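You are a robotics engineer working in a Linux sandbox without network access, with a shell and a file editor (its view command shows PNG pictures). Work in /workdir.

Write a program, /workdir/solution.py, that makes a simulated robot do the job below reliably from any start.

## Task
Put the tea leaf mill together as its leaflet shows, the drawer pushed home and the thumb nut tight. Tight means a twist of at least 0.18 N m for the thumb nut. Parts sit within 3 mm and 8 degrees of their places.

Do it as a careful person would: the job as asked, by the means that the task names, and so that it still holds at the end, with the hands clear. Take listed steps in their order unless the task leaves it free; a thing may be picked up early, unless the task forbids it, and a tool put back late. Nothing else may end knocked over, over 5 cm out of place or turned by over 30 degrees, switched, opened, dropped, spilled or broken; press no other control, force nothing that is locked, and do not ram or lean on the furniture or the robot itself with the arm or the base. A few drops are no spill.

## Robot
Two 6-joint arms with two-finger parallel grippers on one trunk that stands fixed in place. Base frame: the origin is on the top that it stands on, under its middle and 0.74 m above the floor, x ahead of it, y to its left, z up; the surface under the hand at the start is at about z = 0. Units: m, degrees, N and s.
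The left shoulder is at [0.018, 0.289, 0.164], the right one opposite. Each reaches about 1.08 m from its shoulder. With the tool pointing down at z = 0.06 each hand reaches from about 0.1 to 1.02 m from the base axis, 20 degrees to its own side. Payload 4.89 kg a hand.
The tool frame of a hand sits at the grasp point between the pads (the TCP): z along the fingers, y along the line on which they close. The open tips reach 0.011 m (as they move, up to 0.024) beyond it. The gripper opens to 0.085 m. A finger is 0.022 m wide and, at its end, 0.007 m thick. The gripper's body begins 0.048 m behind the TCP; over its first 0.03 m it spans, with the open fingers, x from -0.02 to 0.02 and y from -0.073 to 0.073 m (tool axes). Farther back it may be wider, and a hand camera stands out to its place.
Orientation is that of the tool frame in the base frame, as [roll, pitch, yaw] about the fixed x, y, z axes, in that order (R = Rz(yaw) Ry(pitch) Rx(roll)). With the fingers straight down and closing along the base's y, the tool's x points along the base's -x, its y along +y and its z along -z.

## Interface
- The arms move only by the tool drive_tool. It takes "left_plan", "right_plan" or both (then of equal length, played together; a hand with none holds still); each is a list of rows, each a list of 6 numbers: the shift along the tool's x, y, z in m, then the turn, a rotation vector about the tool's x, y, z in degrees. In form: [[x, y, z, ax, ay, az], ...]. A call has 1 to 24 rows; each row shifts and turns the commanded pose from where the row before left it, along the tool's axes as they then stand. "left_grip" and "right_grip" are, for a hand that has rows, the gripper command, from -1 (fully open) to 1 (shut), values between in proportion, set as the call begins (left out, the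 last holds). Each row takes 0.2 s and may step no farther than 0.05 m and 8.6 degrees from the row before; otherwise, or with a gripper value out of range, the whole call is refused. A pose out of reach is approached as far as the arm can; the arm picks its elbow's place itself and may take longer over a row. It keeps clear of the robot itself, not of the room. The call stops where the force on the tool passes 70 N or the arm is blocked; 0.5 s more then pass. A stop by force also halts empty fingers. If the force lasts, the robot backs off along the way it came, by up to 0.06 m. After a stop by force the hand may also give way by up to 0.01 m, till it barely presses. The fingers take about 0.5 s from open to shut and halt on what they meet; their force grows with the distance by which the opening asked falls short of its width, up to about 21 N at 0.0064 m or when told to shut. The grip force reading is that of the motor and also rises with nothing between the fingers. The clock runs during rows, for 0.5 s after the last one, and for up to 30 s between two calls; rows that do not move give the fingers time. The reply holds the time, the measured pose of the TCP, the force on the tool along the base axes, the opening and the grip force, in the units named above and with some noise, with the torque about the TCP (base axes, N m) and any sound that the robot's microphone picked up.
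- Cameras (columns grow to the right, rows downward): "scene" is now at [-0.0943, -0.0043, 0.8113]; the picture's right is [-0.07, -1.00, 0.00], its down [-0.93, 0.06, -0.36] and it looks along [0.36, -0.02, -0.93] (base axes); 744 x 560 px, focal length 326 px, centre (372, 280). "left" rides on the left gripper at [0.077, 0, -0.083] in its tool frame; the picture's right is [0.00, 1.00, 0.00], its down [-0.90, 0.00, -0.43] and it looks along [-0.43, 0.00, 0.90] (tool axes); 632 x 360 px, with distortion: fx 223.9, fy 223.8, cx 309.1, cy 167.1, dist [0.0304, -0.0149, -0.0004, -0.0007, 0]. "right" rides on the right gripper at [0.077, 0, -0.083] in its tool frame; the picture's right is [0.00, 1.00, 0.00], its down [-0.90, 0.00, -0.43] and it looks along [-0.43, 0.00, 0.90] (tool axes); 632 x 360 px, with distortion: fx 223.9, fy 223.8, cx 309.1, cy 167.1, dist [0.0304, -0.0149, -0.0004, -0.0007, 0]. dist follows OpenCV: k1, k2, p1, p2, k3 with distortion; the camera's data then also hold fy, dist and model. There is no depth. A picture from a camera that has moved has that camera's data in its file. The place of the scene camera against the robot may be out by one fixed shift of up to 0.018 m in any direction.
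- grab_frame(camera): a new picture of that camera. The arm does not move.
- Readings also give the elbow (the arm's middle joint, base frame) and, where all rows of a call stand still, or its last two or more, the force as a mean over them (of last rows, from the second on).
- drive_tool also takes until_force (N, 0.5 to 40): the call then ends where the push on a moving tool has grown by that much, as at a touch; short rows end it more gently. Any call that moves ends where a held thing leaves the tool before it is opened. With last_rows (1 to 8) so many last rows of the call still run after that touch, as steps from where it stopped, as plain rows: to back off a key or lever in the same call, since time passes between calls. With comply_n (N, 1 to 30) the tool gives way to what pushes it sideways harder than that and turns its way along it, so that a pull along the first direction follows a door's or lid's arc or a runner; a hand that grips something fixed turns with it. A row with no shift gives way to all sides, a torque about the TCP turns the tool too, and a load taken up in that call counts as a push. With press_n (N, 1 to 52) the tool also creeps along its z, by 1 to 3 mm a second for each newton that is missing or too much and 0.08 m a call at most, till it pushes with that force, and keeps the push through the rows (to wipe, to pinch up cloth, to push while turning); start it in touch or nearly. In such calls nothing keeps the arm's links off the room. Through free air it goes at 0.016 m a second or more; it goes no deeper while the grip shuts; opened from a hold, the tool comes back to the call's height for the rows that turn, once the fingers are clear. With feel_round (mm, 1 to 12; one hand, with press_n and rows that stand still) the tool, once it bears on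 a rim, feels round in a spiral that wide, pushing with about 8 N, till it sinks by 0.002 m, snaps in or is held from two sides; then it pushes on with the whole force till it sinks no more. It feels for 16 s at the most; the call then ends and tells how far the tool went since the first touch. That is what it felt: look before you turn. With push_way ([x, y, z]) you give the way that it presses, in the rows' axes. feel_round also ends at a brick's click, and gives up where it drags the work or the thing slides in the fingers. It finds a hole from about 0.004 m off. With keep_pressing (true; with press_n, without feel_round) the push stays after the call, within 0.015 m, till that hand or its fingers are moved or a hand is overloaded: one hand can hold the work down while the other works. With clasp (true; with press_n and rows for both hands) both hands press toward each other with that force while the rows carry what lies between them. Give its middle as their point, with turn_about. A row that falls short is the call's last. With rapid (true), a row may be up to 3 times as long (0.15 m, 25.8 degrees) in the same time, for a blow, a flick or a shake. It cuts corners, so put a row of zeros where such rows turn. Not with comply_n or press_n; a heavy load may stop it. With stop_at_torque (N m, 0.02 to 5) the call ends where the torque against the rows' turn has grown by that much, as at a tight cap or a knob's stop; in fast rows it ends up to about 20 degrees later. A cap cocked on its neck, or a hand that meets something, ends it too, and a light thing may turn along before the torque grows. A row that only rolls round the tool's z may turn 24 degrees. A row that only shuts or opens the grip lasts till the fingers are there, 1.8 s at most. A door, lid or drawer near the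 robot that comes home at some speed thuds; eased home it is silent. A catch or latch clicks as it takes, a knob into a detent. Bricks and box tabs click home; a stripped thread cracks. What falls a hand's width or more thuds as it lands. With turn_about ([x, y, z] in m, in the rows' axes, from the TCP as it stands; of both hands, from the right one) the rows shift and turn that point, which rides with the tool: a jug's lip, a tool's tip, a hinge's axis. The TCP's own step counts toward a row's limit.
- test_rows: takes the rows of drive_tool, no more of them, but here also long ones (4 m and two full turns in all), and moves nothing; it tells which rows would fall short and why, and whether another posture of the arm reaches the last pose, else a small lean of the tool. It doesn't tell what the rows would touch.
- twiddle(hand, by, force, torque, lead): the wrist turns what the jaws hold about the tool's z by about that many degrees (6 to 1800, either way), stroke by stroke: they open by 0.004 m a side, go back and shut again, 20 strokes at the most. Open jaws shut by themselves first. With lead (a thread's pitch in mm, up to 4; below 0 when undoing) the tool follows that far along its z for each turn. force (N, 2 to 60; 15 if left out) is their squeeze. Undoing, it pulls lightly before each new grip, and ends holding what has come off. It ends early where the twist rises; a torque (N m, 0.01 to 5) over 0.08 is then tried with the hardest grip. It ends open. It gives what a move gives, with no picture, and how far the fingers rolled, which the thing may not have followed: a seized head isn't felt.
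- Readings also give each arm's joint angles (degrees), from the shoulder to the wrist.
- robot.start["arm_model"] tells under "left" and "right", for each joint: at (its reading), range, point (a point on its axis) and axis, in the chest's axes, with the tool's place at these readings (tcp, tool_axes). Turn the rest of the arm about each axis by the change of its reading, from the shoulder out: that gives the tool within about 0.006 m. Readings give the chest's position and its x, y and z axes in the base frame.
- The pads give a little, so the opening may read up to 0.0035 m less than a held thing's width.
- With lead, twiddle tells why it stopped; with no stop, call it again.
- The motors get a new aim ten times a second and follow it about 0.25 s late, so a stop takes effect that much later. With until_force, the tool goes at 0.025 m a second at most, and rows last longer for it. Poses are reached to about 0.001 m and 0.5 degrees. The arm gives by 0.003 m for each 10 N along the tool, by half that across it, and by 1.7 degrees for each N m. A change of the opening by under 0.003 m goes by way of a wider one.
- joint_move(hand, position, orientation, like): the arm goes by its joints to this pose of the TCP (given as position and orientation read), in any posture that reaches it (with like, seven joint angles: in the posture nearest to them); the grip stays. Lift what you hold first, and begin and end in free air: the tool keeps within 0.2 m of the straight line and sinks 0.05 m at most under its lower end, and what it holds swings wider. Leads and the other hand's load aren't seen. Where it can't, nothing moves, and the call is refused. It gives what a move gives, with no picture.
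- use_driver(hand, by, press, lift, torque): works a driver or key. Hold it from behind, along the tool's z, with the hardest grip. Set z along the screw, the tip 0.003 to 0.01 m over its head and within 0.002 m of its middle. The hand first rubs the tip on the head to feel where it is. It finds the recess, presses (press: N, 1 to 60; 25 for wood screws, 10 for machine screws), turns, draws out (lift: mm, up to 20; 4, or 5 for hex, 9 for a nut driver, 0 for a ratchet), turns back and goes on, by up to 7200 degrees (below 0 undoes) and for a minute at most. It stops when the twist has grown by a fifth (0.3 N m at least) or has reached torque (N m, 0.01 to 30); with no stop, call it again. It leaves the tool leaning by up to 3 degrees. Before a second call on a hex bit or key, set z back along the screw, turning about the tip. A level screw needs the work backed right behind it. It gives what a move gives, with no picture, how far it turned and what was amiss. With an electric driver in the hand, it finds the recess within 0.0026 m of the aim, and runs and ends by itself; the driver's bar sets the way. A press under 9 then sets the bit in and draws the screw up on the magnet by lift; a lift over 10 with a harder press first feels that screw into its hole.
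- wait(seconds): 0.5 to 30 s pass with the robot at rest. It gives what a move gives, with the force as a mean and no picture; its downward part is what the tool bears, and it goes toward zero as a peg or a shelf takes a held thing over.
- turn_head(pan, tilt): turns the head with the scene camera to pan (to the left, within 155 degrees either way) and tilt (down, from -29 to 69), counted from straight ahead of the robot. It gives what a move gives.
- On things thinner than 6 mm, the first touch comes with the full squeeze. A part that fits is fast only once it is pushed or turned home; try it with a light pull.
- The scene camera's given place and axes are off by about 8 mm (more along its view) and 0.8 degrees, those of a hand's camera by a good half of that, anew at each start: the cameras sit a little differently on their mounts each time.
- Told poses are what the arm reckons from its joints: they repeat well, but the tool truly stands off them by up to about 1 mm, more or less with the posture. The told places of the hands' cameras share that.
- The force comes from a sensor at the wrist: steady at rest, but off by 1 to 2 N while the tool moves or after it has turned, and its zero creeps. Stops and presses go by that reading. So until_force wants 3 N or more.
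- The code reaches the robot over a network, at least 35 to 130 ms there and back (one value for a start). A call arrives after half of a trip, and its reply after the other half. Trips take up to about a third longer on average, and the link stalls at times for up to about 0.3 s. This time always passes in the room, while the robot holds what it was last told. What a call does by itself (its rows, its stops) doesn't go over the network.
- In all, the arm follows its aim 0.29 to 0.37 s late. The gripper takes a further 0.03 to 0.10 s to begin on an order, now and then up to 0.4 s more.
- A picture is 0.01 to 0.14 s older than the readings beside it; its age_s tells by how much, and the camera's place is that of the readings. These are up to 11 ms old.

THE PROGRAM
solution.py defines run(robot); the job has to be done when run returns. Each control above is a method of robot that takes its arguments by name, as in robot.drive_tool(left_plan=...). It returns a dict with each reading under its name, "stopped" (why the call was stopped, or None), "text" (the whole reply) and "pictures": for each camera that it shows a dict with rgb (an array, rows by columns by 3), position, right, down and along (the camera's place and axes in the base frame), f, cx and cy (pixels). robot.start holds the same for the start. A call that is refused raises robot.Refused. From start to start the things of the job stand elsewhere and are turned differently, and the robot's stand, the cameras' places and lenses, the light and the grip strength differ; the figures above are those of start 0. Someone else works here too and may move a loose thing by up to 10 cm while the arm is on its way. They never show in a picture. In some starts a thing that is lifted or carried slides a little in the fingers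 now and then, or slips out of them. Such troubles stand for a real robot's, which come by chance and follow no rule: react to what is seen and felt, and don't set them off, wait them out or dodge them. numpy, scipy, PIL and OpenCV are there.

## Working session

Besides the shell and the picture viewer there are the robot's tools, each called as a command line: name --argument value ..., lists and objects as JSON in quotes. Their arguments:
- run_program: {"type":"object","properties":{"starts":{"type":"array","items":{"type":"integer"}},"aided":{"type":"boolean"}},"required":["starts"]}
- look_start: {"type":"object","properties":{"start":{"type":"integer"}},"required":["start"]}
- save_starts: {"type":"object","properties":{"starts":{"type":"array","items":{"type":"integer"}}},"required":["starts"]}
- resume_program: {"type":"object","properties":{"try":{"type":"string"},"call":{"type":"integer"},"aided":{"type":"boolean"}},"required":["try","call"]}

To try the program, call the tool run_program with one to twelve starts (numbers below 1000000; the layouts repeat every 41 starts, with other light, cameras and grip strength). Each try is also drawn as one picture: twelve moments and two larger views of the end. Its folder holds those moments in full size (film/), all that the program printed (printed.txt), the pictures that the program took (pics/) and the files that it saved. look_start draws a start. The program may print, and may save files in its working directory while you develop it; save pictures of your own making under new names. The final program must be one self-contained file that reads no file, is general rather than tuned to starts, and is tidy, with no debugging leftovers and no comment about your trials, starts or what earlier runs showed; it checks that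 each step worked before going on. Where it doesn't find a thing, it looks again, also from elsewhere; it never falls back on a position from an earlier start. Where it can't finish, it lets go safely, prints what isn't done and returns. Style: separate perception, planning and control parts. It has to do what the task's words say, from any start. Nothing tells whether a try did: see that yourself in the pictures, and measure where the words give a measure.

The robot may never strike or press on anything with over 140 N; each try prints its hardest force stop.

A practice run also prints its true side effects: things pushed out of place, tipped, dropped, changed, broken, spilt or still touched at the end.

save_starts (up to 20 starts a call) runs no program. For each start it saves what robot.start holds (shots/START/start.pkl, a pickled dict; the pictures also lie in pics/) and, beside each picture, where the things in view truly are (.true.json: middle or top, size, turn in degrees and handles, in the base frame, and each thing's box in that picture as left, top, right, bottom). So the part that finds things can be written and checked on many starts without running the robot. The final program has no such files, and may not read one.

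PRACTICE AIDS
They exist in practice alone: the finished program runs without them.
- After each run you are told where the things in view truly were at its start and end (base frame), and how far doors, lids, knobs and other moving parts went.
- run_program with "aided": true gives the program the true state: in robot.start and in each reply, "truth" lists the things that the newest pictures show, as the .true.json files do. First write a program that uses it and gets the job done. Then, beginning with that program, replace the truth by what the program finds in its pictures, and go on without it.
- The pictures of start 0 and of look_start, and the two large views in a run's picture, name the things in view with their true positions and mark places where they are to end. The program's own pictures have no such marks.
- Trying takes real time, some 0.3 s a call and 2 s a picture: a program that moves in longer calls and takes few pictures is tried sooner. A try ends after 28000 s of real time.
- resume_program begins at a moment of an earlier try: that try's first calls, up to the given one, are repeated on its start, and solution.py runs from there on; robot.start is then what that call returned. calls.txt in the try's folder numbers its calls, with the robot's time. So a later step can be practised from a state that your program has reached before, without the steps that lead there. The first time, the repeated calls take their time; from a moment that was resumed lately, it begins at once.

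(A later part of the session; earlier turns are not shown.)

```bash
cd /workdir && cat src/d_planning.py | tail -n +341
```

```text
    after = tipped(form.part, form.axis, form.angle - np.sign(form.angle) * turn)
    own = place * form.inner
    goal = own * after.inner.inverse()
    across, _, pointing = tool_frame([0, 0, 0, yaw, tilt]).R.T
    tip = own(pinch.point) + 0.008 * pointing
    for table in (place, goal):
        up = table.R[:, 2]
        tip += up * max(0.003 + 0.011 * abs(across @ up) - table.local(tip)[2], 0)
    state = np.r_[tip - tip_reach(pinch.width) * pointing, yaw, tilt]
    return state, Load(after, pinch, tool_frame(state).inverse() * goal, for_fitting=False)


def placing_state(load, goal, yaw=None):
    """The state that stands a held part at the goal. A round part gets the yaw, another the winding nearest to it."""
    up = load.in_tool.R[:, 2]
    tilt = np.degrees(np.arctan2(-up[0], -up[2]))
    if not load.form.round:
        needed = goal.yaw - (tool_frame([0, 0, 0, 0, tilt]) * load.in_tool).yaw
        yaw = needed if yaw is None else yaw + wrap(needed - yaw)
    return np.r_[goal.p - tool_frame([0, 0, 0, yaw, tilt])(load.in_tool.p), yaw, tilt]


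def at_depth(state, mill, y):
    """The state shifted along the drawer's way, till the TCP has this y in the mill's frame."""
    return shifted(state, mill.R[:, 1] * (y - mill.local(state[:3])[1]))


def drawer_states(load, mill, yaw=None, play=0.001):
    """The held drawer before its slot, this far over the slot's floor, and then as far in as the fingers allow."""
    out = placing_state(load, mill * Frame((0, -0.105, DRAWER.seat[2] + play)), yaw)
    return out, at_depth(out, mill, -0.08)


def pushing_states(mill, yaw, tilt):
    """Shut fingers behind the knob of the half open drawer, and then on the knob with the drawer home."""
    across, _, pointing = tool_frame([0, 0, 0, yaw, tilt]).R.T
    corner = tip_reach(0) * pointing + 0.011 * across * np.sign(across @ mill.R[:, 1])
    return [np.r_[mill((0, y, 0.029)) - corner, yaw, tilt] for y in (KNOB_HOME - 0.053, KNOB_HOME)]


def carried(state, before, after):
    """The state that keeps to a thing as it goes from one place to another."""
    return np.r_[after(before.local(state[:3])), state[3] + wrap(after.yaw - before.yaw), state[4]]


def backed_off(state, distance):
    return shifted(state, -distance * tool_axes(state)[:, 2])


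def raised(state, height):
    return np.r_[state[:2], max(state[2], height), state[3:]]


def from_above(way, height=PERCH):
    """The way, led in to from a perch straight over its first state."""
    return [*np.linspace(raised(way[0], height), way[0], 4)[:-1], *way]


def gape(hold):
    """The opening with which the fingers go round a hold."""
    return min(hold.width + 0.024, FULL_OPENING)


def slack_grip(hold):
    """The opening with which they let go of it."""
    return min(hold.width + 0.016, FULL_OPENING)


@dataclass
class Choice:
    """A way for one hand (states, the first of them reached through free air), and a rest for the other."""

    side: str
    way: np.ndarray
    rest: np.ndarray
    score: float


@dataclass
class Grasp:
    """How a part is to be taken up, and how it will then sit in the hand."""

    choice: Choice
    load: Load


class Planner:
    """Chooses among ways for the hands."""

    ENOUGH = 0.015  # a gap beyond this is no better

    def __init__(self, world, arms):
        self.world = world
        self.arms = arms  # by side: they tell their present state and opening
        self.linkages = {side: arm.linkage for side, arm in arms.items()}

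    def imagining(self, thing, place):
        """A planner for the world with a thing elsewhere."""
        world = replace(self.world, places=Places(self.world.places), last_seen=dict(self.world.last_seen))
        world.put(thing, place)
        return Planner(world, self.arms)

    def space(self, side, opening, load=None, rest=None):
        other = OTHER[side]
        rest = self.arms[other].state if rest is None else rest
        return Space(self.world, self.linkages[side], opening, load, arm_capsules(self.linkages[other], rest))

    def rests(self, side):
        """States in which an idle arm may wait, swung to all sides."""
        linkage = self.linkages[side]
        options = []
        for swing in linkage.side * np.array([0, 15, 30, 45, 65, 90, 125, -30, -60]):
            foot = linkage.base * (1, 1, 0) + linkage.tool_offset * heading(swing - 90 * linkage.side)
            options.append([[*(foot + reach * heading(swing) + z * UP), swing, 0] for reach, z in
                            ((0.62, 0.45), (0.48, 0.5), (0.34, 0.45), (0.34, 0.62), (0.26, 0.7))])
        options = np.array(options)
        clear = Space(self.world, linkage, FULL_OPENING).gaps(options.reshape(-1, 5)).reshape(len(options), -1) >= 0
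        clear &= (options[..., 0] > -0.25) & (options[..., 0] < 0.72) & (options[..., 1] > -0.8)
        return np.array([states[fine.argmax()] for states, fine in zip(options, clear) if fine.any()])

    def home(self, side, other_states):
        """The first of a hand's rests that leaves room for the other arm in all of these states."""
        rests = self.rests(side)
        gaps = np.min([self.space(side, FULL_OPENING, None, state).gaps(rests) for state in other_states], axis=0)
        return first(rest for rest, gap in zip(rests, gaps) if gap >= 0.01)

    def moves(self, choice):
        """The legs (side, corners) that bring the idle hand to its rest and the other to the chosen way, or None."""
        side, other = choice.side, OTHER[choice.side]
        go, rest = (side, choice.way[0]), (other, choice.rest)
        passing = between(self.arms[other].state, choice.rest, 0.08, 20)
        homes = [(side, self.home(side, states)) for states in ([choice.rest], passing)]
        homes += [(side, state) for state in self.rests(side)[3:6]]
        for plan in ([rest, go], *([home, rest, go] for home in homes if home[1] is not None)):
            states, legs = {hand: arm.state for hand, arm in self.arms.items()}, []
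            for hand, goal in plan:
                if np.abs((goal - states[hand]) * (300, 300, 300, 1, 1)).max() > 1.5 or goal is go[1]:
                    space = self.space(hand, self.arms[hand].opening, self.world.loads.get(hand), states[OTHER[hand]])
                    legs.append((hand, space.route(states[hand], goal)))
                    states[hand] = goal
                    if not legs[-1][1]:
                        break
            else:
                return legs
        return None

    def choose(self, side, ways, opening, load=None, close=True, touching=(), costs=0.0):
        """The clearest of the ways, less its cost, or None where none is clear."""
        linkage, other = self.linkages[side], OTHER[side]
        ways = np.array(ways, float)
        for way in ways:
            way[:, 3] += linkage.unwound(way[0])[3] - way[0, 3]
        costs = costs + 1e-5 * np.abs(ways[:, 0, 3] - self.arms[side].state[3])

        def gaps(space):
            return space.gaps(ways.reshape(-1, 5), close, touching).reshape(len(ways), -1).min(axis=1)

        alone = gaps(Space(self.world, linkage, opening, load))
        ways, alone, costs = ways[alone >= 0], alone[alone >= 0], costs[alone >= 0]
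        hope = np.max(np.minimum(alone, self.ENOUGH) - costs, initial=-np.inf)
        best, tries, idle = None, 4, self.arms[other].state
        rests = [idle] * bool(idle[2] > 0.4 or other in self.world.loads) + list(self.rests(other))
        for count, rest in enumerate(rests if len(ways) else ()):
            bother = 0.005 + 0.0005 * count if count else 0.0
            bar = best.score if best else -np.inf
            if hope - bother <= bar or not tries:
                break
            space = self.space(side, opening, load, rest)
            together = gaps(space)
            scores = np.where(together >= 0, np.minimum(alone, np.minimum(together + 0.008, self.ENOUGH)) - costs, -np.inf)
            if scores.max() - bother > bar:
                way, home = ways[scores.argmax()], self.home(side, [rest])
                if home is not None and space.route(home, way[0]):
                    best = Choice(side, way, rest, scores.max() - bother)
                else:
                    tries -= 1
        return best

    def viewing(self, side, target, bearing, slant, distance, close=False):
        """A way to where the camera looks at the target, as near to this bearing and slant as may be."""
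        changes = list(itertools.product(np.arange(-180, 180, 20), (0, 12), (0, 0.06, 0.14), (0, 180)))
        states = [viewing_state(target, bearing + turn + about, (slant - steeper) * (-1 if about else 1), distance + back)
                  for turn, steeper, back, about in changes]
        ways = [from_above([state]) if close else [state] for state in states]
        costs = np.abs(changes) @ (4e-4, 6e-4, 0.1, 1e-5)
        return self.choose(side, ways, self.arms[side].opening, self.world.loads.get(side), close, costs=costs)

    def approach(self, side, options):
        """The grasp for the clearest of these pairs of a state and a load, or None."""
        ways = [from_above([backed_off(grip, back) for back in (0.07, 0.045, 0.02, 0)], height)
                for height in (PERCH, 0.14) for grip, _ in options]
        load = options[0][1]
        choice = self.choose(side, ways, gape(load.hold), touching=(load.part,), costs=np.repeat((0, 0.01), len(options)))
        return choice and Grasp(choice, min(options, key=lambda option: abs(wrap(option[0][3] - choice.way[-1][3])))[1])

    def grasps(self, side, part, for_fitting):
        """Clear grasps of a part where it stands, the best liked first."""
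        place = self.world.places[part]
        for hold in part.holds if for_fitting else part.spare_holds:
            for tilt, yaws in itertools.product(hold.tilts, [[place.yaw + yaw] for yaw in hold.yaws] or [ALL_YAWS]):
                grips = [holding_state(hold, place, yaw, tilt) for yaw in yaws]
                yield self.approach(side, [(grip, Load(part, hold, tool_frame(grip).inverse() * place, for_fitting))
                                           for grip in grips])

    def pinches(self, side, form, to_turn):
        """Clear grasps of a fallen part: from the side that is to come up, or else only to fetch it as it lies."""
        place = self.world.places[form]
        places = [Frame.upright(*place.p, yaw) for yaw in ALL_YAWS] if form.round else [place]
        for pinch in form.part.pinches:
            jaw = form.inner.R[:, pinch.axis]
            if not to_turn and abs(jaw[2]) < 0.4:
                ways = itertools.product([0], ANY_TILT, azimuth(jaw) + np.array([90, -90]))
            elif pinch.axis == form.axis:
                top = azimuth(np.sign(form.angle) * np.cross(jaw, UP))
                ways = [(turn, tilt, top + 180 * (tilt > 0)) for turn in ((90, 75) if abs(form.angle) < 135 else (100, 90))
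                        for high in (35, 43, 27) for tilt in (high - turn, high) if high - turn > -70]
            else:
                continue
            for turn, tilt, yaw in ways:
                yield self.approach(side, [pinching(form, lies, pinch, turn, lies.yaw + yaw, tilt) for lies in places])

    def fitting(self, side, load):
        """The way that brings a held part to its seat."""
        part, seat = load.part, self.world.seat(load.part)
        if part is DRAWER:
            out, inside = drawer_states(load, self.world.places[MILL])
            ways = [from_above([out, inside, *pushing_states(self.world.places[MILL], *out[3:])])]
        elif part is NUT:
            middle = self.linkages[side].swing(placing_state(load, seat, 0))
            ways = [from_above([placing_state(load, seat, middle + roll) for roll in np.linspace(STROKE, -STROKE, 11)])]
        else:
            states = [placing_state(load, seat, yaw) for yaw in (ALL_YAWS if part.round else [None])]
            ways = [from_above([state], state[2] + SPINDLE_TIP + 0.03 - part.seat[2]) for state in states]
        return self.choose(side, ways, slack_grip(load.hold), load, touching=(MILL, part, *self.world.fitted))

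    def pushing(self):
        """A way that pushes the drawer home."""
        mill = self.world.places[MILL]
        ways = [from_above(pushing_states(mill, mill.yaw + yaw, tilt)) for yaw, tilt in ((90, 0), (-90, -32), (-90, -42))]
        return first(self.choose(side, ways, 0.0, touching=(MILL, *self.world.fitted)) for side in SIDES)

    def direct(self, form):
        """A grasp from which a standing part can be fitted, or a fallen one turned; None if there is none."""
        if form is form.part:
            return first(grasp for side in SIDES for grasp in self.grasps(side, form, True)
                         if grasp and self.fitting(side, grasp.load))
        return first(grasp for side in SIDES for grasp in self.pinches(side, form, True)
                     if grasp and any(self.setting_down(side, grasp.load, spot) for spot in self.free_spots(grasp.load.form)))

    def at_seat(self, part):
        """A grasp of the part in its seat; None if there is no room at the mill to fit it, wherever it comes from."""
        loads = [Load(part, hold, tool_frame(holding_state(hold, Frame(), yaw, tilt)).inverse())
                 for hold in part.holds for tilt in hold.tilts for yaw in hold.yaws or (0,)]
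        return first(Grasp(choice, load) for side in SIDES for load in loads for choice in [self.fitting(side, load)] if choice)

    def free_spots(self, form):
        """Places on the table with room round them, those near the part and the middle first."""
        spots = np.array(list(itertools.product(np.arange(0.16, 0.5, 0.035), np.arange(-0.35, 0.36, 0.035), [0.01])))
        room = [thing_distance(thing, place.local(spots)) for thing, place in self.world.places.items()
                if thing.part is not form.part]
        room += [np.linalg.norm((spots - linkage.base)[:, :2], axis=1) - 0.22 for linkage in self.linkages.values()]
        spots = spots[np.min(room, axis=0) > form.radius + 0.035] * (1, 1, 0)
        last = self.world.last_seen[form.part]
        far = np.linalg.norm(spots - last.p, axis=1) + 0.7 * np.linalg.norm(spots - (0.3, 0, 0), axis=1)
        return [Frame.upright(*point, last.yaw + turn) * Frame(-form.middle * (1, 1, 0))
                for point in spots[np.argsort(far)][:25]
                for turn in ((0,) if form.round else (0, 45, -45, 90, -90, 135, -135, 180))]

    def setting_down(self, side, load, spot):
        ways = [from_above([placing_state(load, spot, yaw)]) for yaw in (ALL_YAWS if load.form.round else [None])]
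        return self.choose(side, ways, slack_grip(load.hold), load, touching=(load.part,))

    def handy(self, form, spot):
        """Whether the work could go on with the part at this spot, with room to spare."""
        grasp = self.imagining(form.settled, spot).direct(form.settled)
        return grasp is not None and grasp.choice.score > 0.004

    def parking(self, side, load):
        """A way to set a held part down, if possible where it is handy."""
        options = ((spot, self.setting_down(side, load, spot)) for spot in self.free_spots(load.form))
        anywhere = None
        for spot, choice in options:
            if choice and self.handy(load.form, spot):
                return choice
            anywhere = anywhere or choice
        return anywhere

    def relay(self, form):
        """A grasp that takes a part from an awkward place to a handy one, or None."""
        options = self.grasps if form is form.part else self.pinches
        grasps = [grasp for side in SIDES for grasp in itertools.islice(filter(None, options(side, form, False)), 3)]
        grasps.sort(key=lambda grasp: (grasp.choice.side != SIDES[0]) * 0.01 - min(grasp.choice.score, 0.008))
        for spot in self.free_spots(form) if grasps else ():
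            grasp = first(grasp for grasp in grasps if self.setting_down(grasp.choice.side, grasp.load, spot))
            if grasp and self.handy(form, spot):
                return grasp
        return None

    def mill_move(self, parts):
        """The way that turns the mill by its spindle, and shifts it a little if need be, till these parts can be fitted."""
        mill, hold = self.world.places[MILL], MILL.holds[0]
        shifts = [np.zeros(3), *(heading(np.arange(0, 360, 45)) * 0.035)]
        moves = sorted(itertools.product((0, 25, -25, 50, -50, 80, -80, 110, -110, 145, -145, 180, -180), shifts),
                       key=lambda move: abs(move[0]) + 2000 * np.linalg.norm(move[1]))
        for turn, shift in moves[1:] if HOPPER not in self.world.fitted else ():
            steps = np.linspace(0, 1, 3 + abs(turn) // 12)
            places = [Frame.upright(*(mill.p + shift * k), mill.yaw + turn * k) for k in steps]
            there = self.imagining(MILL, places[-1])
            if not self._mill_passes(places) or not all(map(there.at_seat, parts)):
                continue
            ways = []
            for yaw in ALL_YAWS:
                grips = [holding_state(hold, place, yaw + turn * k, 0) for place, k in zip(places, steps)]
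                ways.append([raised(grips[0], PERCH), *grips, raised(grips[-1], PERCH)])
            choice = first(self.choose(side, ways, gape(hold), touching=(MILL, *self.world.fitted)) for side in SIDES)
            if choice:
                return choice
        return None

    def _mill_passes(self, places):
        corners = np.array(square(0.066, 0.012))
        outline = np.concatenate([np.linspace(a, b, 12) for a, b in zip(corners, np.roll(corners, 1, axis=0))])
        points = np.array([place(outline) for place in places])
        gaps = [thing_distance(thing, place.local(points)) for thing, place in self.world.places.items()
                if thing is not MILL]
        gaps = np.min([*gaps, capsule_distances(points, MAST).min(axis=2)], axis=(0, 2))
        return gaps.min() >= min(0.008, gaps[0] - 0.001)
```

```bash
cd /workdir && cat src/e_control.py; cat dev/x_e8.py; cat dev/x_log.py
```

```text
# =============================================================================
# Control
# =============================================================================


class Link:
    """Calls the robot and keeps its newest readings."""

    def __init__(self, robot):
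        self.robot, self.readings = robot, robot.start

    def call(self, control, **arguments):
        self.readings = getattr(self.robot, control)(**arguments)
        return self.readings


class Arm:
    """Moves one hand along straight ways, by touch where asked."""

    MAX_ROWS = 24
    LAST_STEP = 0.002  # a short last row ends a move calmly and exactly
    STILL = [0.0] * 6

    def __init__(self, link, side, linkage):
        self.link, self.side, self.linkage = link, side, linkage

    def reading(self, name):
        return self.link.readings[f"{self.side}_{name}"]

    @property
    def opening(self):
        return self.reading("opening")

    @property
    def frame(self):
        return Frame(self.reading("position"),
                     Rotation.from_euler("xyz", self.reading("orientation"), degrees=True).as_matrix())

    @property
    def state(self):
        frame = self.frame
        yaw = azimuth(frame.R[:, 1]) - 90
        tilt = np.degrees(np.arctan2(frame.R[:, 2] @ heading(yaw), -frame.R[2, 2]))
        return self.linkage.unwound([*frame.p, yaw, tilt])

    def drive(self, rows, **options):
        """Returns why it was stopped or fell short, or None."""
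        if "grip" in options:
            options[f"{self.side}_grip"] = options.pop("grip")
        reply = self.link.call("drive_tool", **{f"{self.side}_plan": rows}, **options)
        return reply["stopped"] or ("the arm fell short" if "out of reach" in reply["text"] else None)

    def go(self, goals, step, **options):
        """Goes through the states in straight lines. Returns why it did not get there, or None."""
        way = np.array([self.state, *goals], float)
        states = np.vstack([way[0], *(between(a, b, step, turn=8.0)[1:] for a, b in zip(way, way[1:]))])
        last = states[max(len(states) - 2, 0)] - way[-1]
        length = max(np.linalg.norm(last[:3]), np.linalg.norm(last[3:]) / 400)
        if length > 1.5 * self.LAST_STEP:
            states = np.insert(states, -1, way[-1] + last * self.LAST_STEP / length, axis=0)
        for start in range(1, len(states), self.MAX_ROWS):
            frames = [self.frame, *map(tool_frame, states[start:start + self.MAX_ROWS])]
            steps = [a.inverse() * b for a, b in zip(frames, frames[1:])]
            rows = [[*map(float, s.p), *map(float, Rotation.from_matrix(s.R).as_rotvec(degrees=True))] for s in steps]
            if not options and "fall short" in self.link.robot.test_rows(**{f"{self.side}_plan": rows})["text"]:
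                return "the arm would fall short"
            stopped = self.drive(rows, **options)
            if stopped:
                return stopped
        return None

    def move(self, *goals, step=0.025):
        """Goes through the states in free air."""
        stopped = self.go(goals, step)
        expect(not stopped, stopped)

    def feel(self, *goals, force=5.0, **options):
        """Goes slowly through the states till it meets something; tells whether it did."""
        return bool(self.go(goals, 0.005, until_force=force, **options))

    def roll(self, yaw, lead=0.0, **options):
        """Turns the tool about its own axis to this yaw, as on a thread of this lead. Returns why it was stopped, or None."""
        turn = float(self.state[3] - yaw)
        count = int(abs(turn) // 20) + 1
        return self.drive([[0.0, 0.0, lead * turn / 360, 0.0, 0.0, 0.0], *[[0.0] * 5 + [turn / count]] * count], **options)

    def feel_round(self):
        """Feels round for the way down, with a light push."""
        self.drive([self.STILL] * 2, press_n=8, feel_round=3, push_way=[*map(float, -self.frame.R[2])])

    def grips(self, hold):
        """Whether the shut fingers stand as far apart as they should."""
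        return abs(self.opening + 0.0005 - hold.width) < 0.0032

    def holds(self, hold):
        """Whether there is still something between them."""
        return self.opening > 0.3 * hold.width

    def open(self, opening=FULL_OPENING):
        command = float(np.interp(opening, [0.0, 0.0177, 0.0297, 0.0423, 0.0552, 0.0683, 0.085],
                                  [1.0, 0.6, 0.3, 0.0, -0.3, -0.6, -1.0]))
        self.drive([self.STILL] * 2, grip=command)

    def shut(self):
        self.drive([self.STILL] * 3, grip=1.0)


class Hands:
    """Brings the two hands about the room, each out of the other's way."""

    def __init__(self, link, world):
        model, chest = link.readings["arm_model"], np.array(link.readings["chest position"])
        self.world = world
        self.arms = {side: Arm(link, side, Linkage(model[side], chest)) for side in SIDES}
        self.planner = Planner(world, self.arms)

    def space(self, side):
        return self.planner.space(side, self.arms[side].opening, self.world.loads.get(side))

    def follow(self, side, corners):
        for corner in corners:
            self.arms[side].move(corner, step=0.025 if side in self.world.loads else 0.04)

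    def travel(self, side, goal):
        """Goes to the state by a clear way; tells whether there was one."""
        corners = self.space(side).route(self.arms[side].state, self.arms[side].linkage.unwound(goal))
        self.follow(side, corners or ())
        return bool(corners)

    def reach(self, choice):
        """Clears the other arm away and goes to the first state of the chosen way. Returns the arm."""
        for side, corners in expect(self.planner.moves(choice), "there is no clear way"):
            self.follow(side, corners)
        return self.arms[choice.side]

    def withdraw(self, side):
        arm = self.arms[side]
        for corner in self.space(side).way_out(arm.state):
            if np.linalg.norm((corner - arm.state)[:3]) > 0.01:
                arm.feel(corner, force=12)

    def check_way(self, side, states, touching):
        """That a way, from where the hand is, is still clear."""
        way = [self.arms[side].state, *states]
        states = np.vstack([between(a, b) for a, b in zip(way, way[1:])])
        expect(self.space(side).gaps(states, True, touching).min() > -0.003, "something is in the way")


class Eyes:
    """Takes pictures with the hands' cameras and keeps the world up to date with them."""

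    def __init__(self, link, hands, world):
        self.link, self.hands, self.world = link, hands, world
        self.cameras = {side: arm.frame.inverse() * camera_frame(link.readings["pictures"][side])
                        for side, arm in hands.arms.items()}
        self.mounts = dict.fromkeys(SIDES)  # how each camera truly sits against that, once it is known

    def view(self, side):
        arm, other = self.hands.arms[side], self.hands.arms[OTHER[side]]
        capsules = [*MAST, *arm_capsules(arm.linkage, arm.state)[:6], *arm_capsules(other.linkage, other.state)]
        picture = self.link.robot.grab_frame(camera=side)["pictures"][side]
        return View(picture, arm.frame, arm.opening, self.cameras[side], capsules, self.mounts[side])

    def look(self, side):
        """Takes in a new view and returns it, with the things that it shows."""
        view, load = self.view(side), self.world.loads.get(side)
        return view, take_in(self.world, view, [follow_load(view, load, bodies_of(self.world))] if load else [])

    def see(self, side, thing, within=0.012, may_hide=False):
        """Looks for a thing that should be in view, and insists that it is still much where it was."""
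        before = self.world.places[thing]
        _, shown = self.look(side)
        if thing.part not in shown and not may_hide:
            self.world.forget(thing.part)
        change = before.inverse() * self.world.places[thing]
        expect(np.linalg.norm(change.p[:2]) < within and (thing.round or abs(change.yaw) < 6), f"the {thing.name} has moved")

    def look_from(self, target, bearing, slant, distance, sides=None, close=False):
        """Like look, from a state as near to this as may be; if possible with the hand that is at work."""
        arms = self.hands.arms
        sides = sides or sorted(SIDES, key=lambda side: (not self.mounts[side], arms[side].state[2] > 0.4))
        choice = first(self.hands.planner.viewing(side, target, bearing, slant, distance, close) for side in sides)
        if choice is None:
            return None, {}
        arm = self.hands.reach(choice)
        if close:
            self.look(choice.side)
            self.hands.check_way(choice.side, choice.way[-1:], [])
            expect(not arm.feel(choice.way[-1]), "the hand met something")
        sight = self.look(choice.side)
        if close:
            arm.move(choice.way[0])
        return sight

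    def survey(self):
        """Finds the table, the wall, the leaflet and the things of the job from high above."""
        world, arms = self.world, self.hands.arms
        extent = max(max(a[1], b[1]) + radius for a, b, radius in arm_capsules(arms["left"].linkage, arms["left"].state))
        world.wall = max(world.wall, extent + 0.015)
        for arm in arms.values():
            arm.move(raised(arm.state, 0.44), step=0.04)
        views = []
        for (x, tilt), side in itertools.product(((0.38, 20), (0.335, -20)), reversed(SIDES)):
            if self.hands.travel(side, [x, 0.25 * arms[side].linkage.side, 0.49, 0, tilt]):
                views.append(self.view(side))
        bounds = np.array([view.table_bounds() for view in expect(views, "no lookout can be reached")])
        world.table = np.array([bounds[:, 0].min(axis=0), bounds[:, 1].max(axis=0)])
        world.wall = max(world.wall, np.median(bounds[:, 1, 1]) + 0.005)
        world.put(LEAFLET, expect(find_leaflet(views), "the leaflet is not to be seen"))
        for view in views:
            take_in(world, view)

    def seek(self, part):
        """Looks for a part from all sides of where it was last seen, and then all over the table."""
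        last = self.world.last_seen.get(part)
        lookouts = [(last.p, bearing, 20, 0.36) for bearing in (0, 120, -120)] if last else []
        lookouts += [(np.array([x, y, 0]), azimuth(np.array([x - 0.25, y])), 15, 0.42)
                     for x in (0.3, 0.08, 0.6) for y in (0, -0.35, 0.35)]
        if not any(part in self.look_from(*lookout)[1] for lookout in lookouts):
            self.world.tumbled.add(part)
            raise Setback(f"the {part.name} is not to be found")

    def inspect(self, part):
        """Looks closely from three sides at a part that may have fallen over, to tell how it lies."""
        world, views = self.world, []
        spot = world.last_seen[part].p
        side = "left" if spot[1] > 0.3 else "right"
        if not self.mounts[side]:
            self.calibrate(side)
        for turn in (0, 80, -80):
            bearing = azimuth(spot - self.hands.arms[side].linkage.base) + turn
            view, shown = self.look_from(world.last_seen[part](part.middle * UP), bearing, 45, 0.2, [side], close=True)
            expect(np.linalg.norm(world.last_seen[part].p - spot) < 0.04, f"the {part.name} has moved")
            views += [view] if view else []
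        world.forget(part)
        world.put(*expect(attitude(world, part, views), f"it is not plain how the {part.name} lies"))
        world.tumbled.discard(part)

    def seating(self, part):
        """How far a part stands out of its seat (infinite if it is not there); in doubt, by most of three views."""
        world, outs = self.world, []
        for turn in (90, 135, 45, 180, 0):
            view, shown = self.look_from(world.seat(part)(part.middle), world.places[MILL].yaw + turn, 35, 0.24)
            outs += [seat_check(view, world, part)] if MILL in shown else []
            if outs and (np.median(outs) < part.leeway or len(outs) == 3):
                return np.median(outs)
        world.forget(MILL)
        raise Setback("the mill is not to be seen")

    def calibrate(self, side):
        """Finds how a camera truly sits, from views of the mill across its four corners."""
        mill, views = self.world.places[MILL], []
        bearing = mill.yaw % 90 - 45
        for turn, slant, distance in ((0, 0, 0.27), (90, 50, 0.3), (0, -25, 0.28), (-90, 50, 0.3)):
            view, shown = self.look_from(mill((0, 0, 0.08)), bearing + turn, slant, distance, [side])
            if MILL in shown:
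                expect(np.linalg.norm(shown[MILL].place.p - mill.p) < 0.035, "the mill has moved")
                views.append(view)
        self.mounts[side] = expect(len(views) >= 3 and calibrate(self.world, views), "the views of the mill do not agree")
        return views

    def find_front(self, views=()):
        """Looks at the mill's sides till it is plain which of them has the slot."""
        world = self.world
        signs = [slot_signs(view, world.places[MILL]) for view in views]
        for turn in (90, 45, 225, 135, 315, 0, 180, 270):
            if front_of(signs) is not None:
                break
            mill = world.places[MILL]
            view, shown = self.look_from(mill((0, 0, 0.06)), mill.yaw + turn, 48, 0.32)
            signs += [slot_signs(view, world.places[MILL])] if MILL in shown else []
        expect(front_of(signs) is not None, "the drawer's slot is not to be seen")
        world.put(MILL, world.places[MILL] * Frame.upright(0, 0, 0, 90 * front_of(signs)))
        world.front_known = True
def _brief(job,tag,pic=True):
    a=job.hands.arms['right']
    if pic: job.link.robot.grab_frame(camera='right')
    m=_S['T'][MILL.name]
    _bi.print('%-10s t%.1f'%(tag,job.link.readings['t']),(a.state*[1e3,1e3,1e3,1,1]).round(0),'F',a.reading('force'),a.reading('moment'),'o',a.opening,*([m['centre'][:2],m['yaw']] if pic else []))
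def _run(robot):
    np.set_printoptions(suppress=True,precision=3,linewidth=200)
    job=Job(robot); a=job.hands.arms['right']; w=job.world; _brief(job,'start')
    def mill():
        job.eyes.look('right'); return w.places[MILL]
    for z,width,lift,rad,per,turn in ((.1485,.007,0,.008,8,24),(.1485,.007,0.004,.008,12,-24),(.09,.01,0.006,.008,8,24),(.1485,.007,0.004,.005,6,-24),(.112,.01,0.011,.006,8,24)):
        m=mill(); hold=Hold((0,0,z),width,(0,)); yaw=wrap(4*m.yaw)/4
        if z<.1: hold=Hold((0,0,0.105),width,(0,))
        g=holding_state(hold,m,yaw,0); a.move(raised(g,PERCH)); a.open(0.03); m=mill(); g=holding_state(hold,m,yaw,0)
        _bi.print('test',z,lift,rad,per,turn,a.feel(g)); a.shut()
        n=round(abs(turn)/per)*8; k=np.arange(1,n+1)
        way=[shifted(g,UP*lift)]+[g+np.r_[rad*heading(45.*i*np.sign(turn))+UP*lift,turn*i/n,0] for i in k]+[g+np.r_[0,0,lift,turn,0],g+np.r_[0,0,0,turn,0]]
        fr=[a.frame,*map(tool_frame,way)]; rows=[[*map(float,s.p),*map(float,Rotation.from_matrix(s.R).as_rotvec(degrees=True))] for s in (p.inverse()*q for p,q in zip(fr,fr[1:]))]
        for i in range(0,len(rows),18): st=a.drive(rows[i:i+18]); _brief(job,'stir',False); st and _bi.print(st)
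        a.open(0.03); a.move(raised(a.state,PERCH)); _brief(job,'up')
# ---- development logging ----
import pickle as _pk, time as _tm, traceback as _tb, builtins as _bi, os as _os
_BY={p.name:p for p in STEPS}; _BY['leaflet']=LEAFLET; _BY['leaf mill base']=MILL
_LOG=open('log.txt','w'); _S=dict(T={},n=0,job=None,t0=_tm.time())
def _log(*a): _bi.print(*a,file=_LOG,flush=True)
def print(*a): _bi.print('[%.0f]'%_S['job'].link.readings['t'],*[str(x)[:150] for x in a]); _log('PRINT',*a); 'short' in str(a) and _log('     TEXT',_S.get('text'),[_S['job'].link.readings[s+'_joint angles'] for s in SIDES])
def _true(th):
    c=np.array(th['centre']); n=th['name']; F=Frame.upright(c[0],c[1],th['foot_top_z'][0],th['yaw'])
    if n=='leaflet': return Frame.upright(c[0],c[1],0,th['yaw']+90)*Frame((-0.0965,0,0))
    return F*Frame({'powder drawer':(0,0.0105,0),'mill crank':(-0.0365,0,0)}.get(n,(0,0,0)))
def _tw(F): return np.r_[F.p*1000,Rotation.from_matrix(F.R).as_rotvec(degrees=True)].round(1).tolist()
def _plain(F): return (F.p,F.R)
_STATES=open('states.pkl','wb')
def _key(t): return t.name if t is t.part else (t.name,t.axis,t.angle)
def _thing(k): return _BY[k] if isinstance(k,str) else tipped(_BY[k[0]],*k[1:])
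def _nm(t): return t.name.split()[-1]+('' if t is t.part else '(%s%d)'%('XYZ'[t.axis],t.angle))
def _state(job):
    w=job.world; P=lambda d:{_key(t):_plain(p) for t,p in d.items()}
    return dict(places=P(w.places),last_seen=P(w.last_seen),fitted=[t.name for t in w.fitted],table=w.table,wall=w.wall,front_known=w.front_known,known=dict(_S['T']),
        mounts={s:m and _plain(m) for s,m in job.eyes.mounts.items()},tumbled=[t.name for t in w.tumbled],nut_tight=w.nut_tight,
        loads={s:dict(part=_key(l.form),width=l.hold.width,point=l.hold.point,axis=getattr(l.hold,'axis',None),taken=_plain(l.taken),looked=l.looked and _plain(l.looked),slip=_plain(l.slip),for_fitting=l.for_fitting) for s,l in w.loads.items()})
def _restore(job,R):
    w=job.world; w.table,w.wall,w.front_known=R['table'],R['wall'],R['front_known']; w.fitted=tuple(_BY[n] for n in R['fitted'])
    w.places.update({_thing(n):Frame(*p) for n,p in R['places'].items()}); w.last_seen.update({_BY[n]:Frame(*p) for n,p in R['last_seen'].items()})
    w.tumbled={_BY[n] for n in R.get('tumbled',())}; w.nut_tight=R.get('nut_tight',False)
    for s in SIDES: job.eyes.cameras[s]=Frame(*R['cameras'][s]); job.eyes.mounts[s]=R['mounts'][s] and Frame(*R['mounts'][s])
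    for s,l in R['loads'].items():
        t=_thing(l['part']); pt=l.get('point') or t.part.holds[0].point
        w.loads[s]=Load(t,Hold(pt,l['width'],()) if l.get('axis') is None else Pinch(l['axis'],pt,l['width']),Frame(*l['taken']),for_fitting=l.get('for_fitting',True),looked=l.get('looked') and Frame(*l['looked']),slip=Frame(*l['slip']) if 'slip' in l else Frame())
class _Robot:
    def __init__(s,r):
        s._r=r; s.start=r.start; s.Refused=r.Refused; s.calls=_S.get('calls0',0); R=_S.get('resume')
        if R:
            s.start={**r.start,'arm_model':R['arm_model'],'chest position':R['chest'],'pictures':dict.fromkeys(SIDES,dict(position=(0,0,0),right=(1,0,0),down=(0,1,0),along=(0,0,1)))}
            _S['T']={**R['known'],**_S['T']}
    def __getattr__(s,name):
        def f(**k):
            if name=='test_rows':
                r=s._r.test_rows(**k); s.calls+=1; _S['text']=r['text']; return r
            job=_S['job']; _pk.dump((s.calls,_state(job)),_STATES); _STATES.flush()
            r=getattr(s._r,name)(**k); s.calls+=1
            if 'right_position' in r and name!='test_rows': _S['text']=' | '.join(l for l in r['text'].split('\n') if not l.startswith(('left_','right_','chest','head','t:','truth')))[:700]
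            for th in r.get('truth') or []: _S['T'][th['name']]=th
            if name=='grab_frame':
                _S['n']+=1; w=job.world; side=k['camera']; m=job.eyes.mounts[side]; ld=w.loads.get(side)
                _pk.dump(dict(side=side,pic=dict(r['pictures'][side]),last={a:b for a,b in job.link.readings.items() if a not in('pictures','truth')},truth=r.get('truth'),known=dict(_S['T']),mount=m and _plain(m),camera=_plain(job.eyes.cameras[side]),
                    tumbled=[t.name for t in w.tumbled],last_seen={t.name:_plain(p) for t,p in w.last_seen.items()},places={_key(t):_plain(p) for t,p in w.places.items()},fitted=[t.name for t in w.fitted],table=w.table,
                    load=ld and (_key(ld.form),_plain(ld.in_tool),ld.hold.width,ld.taken and _plain(ld.taken),ld.looked and _plain(ld.looked)),step=_S.get('step')),open('v%03d.pkl'%_S['n'],'wb'))
                _log('  #%d picture v%03d %s'%(s.calls,_S['n'],side))
            elif 'right_position' in r:
                side=k.get('hand') or ('left' if 'left_plan' in k else 'right'); job.link.readings=r; a=job.hands.arms[side]
                _log('  #%d t%.1f %s %s %d rows %s'%(s.calls,r['t'],name,side[0],len(k.get(side+'_plan',())),{x:(y if not isinstance(y,float) else round(y,2)) for x,y in k.items() if not x.endswith('plan') and x not in('push_way','hand')} or ''),
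                     (a.state*[1e3,1e3,1e3,1,1]).round(1).tolist(),'F',r[side+'_force'],'M',r[side+'_moment'],'o',r[side+'_opening'],(r['stopped'] or '')[:200],
                     {x:y for x,y in r.items() if not x.startswith(('left','right','chest','head')) and x not in('t','text','stopped','truth','pictures')} or '')
                if name=='twiddle' or 'feel_round' in k: _log('     TEXT',' | '.join(l for l in r['text'].split('\n') if not l.startswith(('left','right','chest','head')))[:600])
            return r
        return f
def _trace(cls,name):
    f=getattr(cls,name)
    def g(self,*a,**k):
        t=_tm.process_time(); _S['step']=name
        _log('>>',name,*[x.name if isinstance(x,Thing) else _nm(x.form) if isinstance(x,Load) else '%s %s score %.3f'%(x.side,(x.way[-1]*[1e3,1e3,1e3,1,1]).round(0).tolist(),x.score) if isinstance(x,Choice) else x if isinstance(x,str) else '' for x in a])
        return f(self,*a,**k)
    setattr(cls,name,g)
for _c,_ns in ((Job,'take park turn_mill put_on tighten slide_in push_home check take_again'),(Eyes,'survey seek calibrate find_front inspect seating')):
    for _n in _ns.split():
        if hasattr(_c,_n): _trace(_c,_n)
_take_in=take_in
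def take_in(world,view,*a,**k):
    shown=_take_in(world,view,*a,**k); out=[]
    if _S.get('quiet'): return shown
    for t,b in shown.items():
        th=_S['T'].get(t.name); e=''
        f=world.form(t) or t
        if th and (th['tilt']>3 or f is not t): e=' e%s TRUE tilt %d yaw %d z%.0f'%(((b.place(f.middle)-th['centre'])*1000).round(1).tolist(),th['tilt'],th['yaw'],1000*th['centre'][2])+' y%.0f'%b.place.yaw
        elif th: e=' e%s'%((b.place.p-_true(th).p)[:2]*1000).round(1).tolist()+('' if t.round else ' y%.1f'%wrap(b.place.yaw-th['yaw']))+(' TILT%d'%th['tilt'] if th['tilt']>3 else '')
        else: e=' @%s'%(b.place.p[:2]*1000).round(0).tolist()+('' if t.round else ' y%.0f'%b.place.yaw)
        out.append('%s c%.2f s%.2f v%.1f%s'%(_nm(f),b.colour,b.support,b.share,e))
    _log('     shown:',' | '.join(out),'; missing',[t.name.split()[-1] for t in SEARCH_ORDER if world.loose(t) and not world.form(t)]); return shown
_follow=follow_load
def follow_load(view,load,*a):
    first=load.looked is None; b=_follow(view,load,*a); th=_S['T'].get(load.part.name); P=view.hand*load.in_tool
    _log('     load:','FIRST' if first else '','s%.2f'%b.support,'slip',np.array(_tw(load.pads.inverse()*load.slip*load.pads))[[0,2,4]].tolist(),th and 'true-used %s tilt %s/%.0f'%(((np.array(th['centre'])-P(load.form.middle))*1000).round(1).tolist(),th['tilt'],P.lean)); return b
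_seat=seat_check
def seat_check(view,world,part):
    r=_seat(view,world,part); th=_S['T'].get(part.name); m=_S['T'].get(MILL.name)
    _log('     seat:',part.name,'out %.1f'%(1000*r),th and m and 'true %s tilt %s'%(_tw((_true(m)*Frame(part.seat)).inverse()*_true(th)),th['tilt'])); return r
_att=attitude
def attitude(world,part,views):
    r=_att(world,part,views); th=_S['T'].get(part.name)
    _log('     ATTITUDE',r and (_nm(r[0]),_tw(r[1])),th and 'true %s tilt %s yaw %s'%(th['centre'],th['tilt'],th['yaw'])); return r
_front=front_of
def front_of(signs):
    r=_front(signs); _log('     front',r,[' '.join('%d:%.1f/%.2f'%(k,*x) for k,x in enumerate(s) if x[0]) for s in signs]); return r
_cal=calibrate
def calibrate(world,views):
    _S['quiet']=True; r=_cal(world,views); _S['quiet']=False; _log('     MOUNT',r and _tw(r))
    for v in views: take_in(world,v)
    return r
_leaf=find_leaflet
def find_leaflet(views):
    r=_leaf(views); th=_S['T'].get('leaflet'); _log('     LEAFLET',r and _tw(r),r and th and _tw(_true(th).inverse()*r),'wall',_S['job'].world.wall,_S['job'].world.table.round(3).tolist()); return r
_init=Job.__init__
def _job_init(self,robot):
    _S['job']=self; _init(self,robot)
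    if 'resume' in _S: _restore(self,_S['resume'])
    _pk.dump(dict(arm_model=robot.start['arm_model'],chest=robot.start['chest position'],cameras={s:_plain(c) for s,c in self.eyes.cameras.items()}),_STATES)
Job.__init__=_job_init
_run=run
def run(robot):
    for th in robot.start.get('truth') or []: _S['T'][th['name']]=th
    r=_Robot(robot)
    try: _run(r)
    except Exception: _bi.print(_tb.format_exc()[-1500:]); _log(_tb.format_exc())
    print('end; calls %d pictures %d real %.0f s cpu %.0f s'%(r.calls,_S['n'],_tm.time()-_S['t0'],_tm.process_time()))
Job.SETBACKS=8
```

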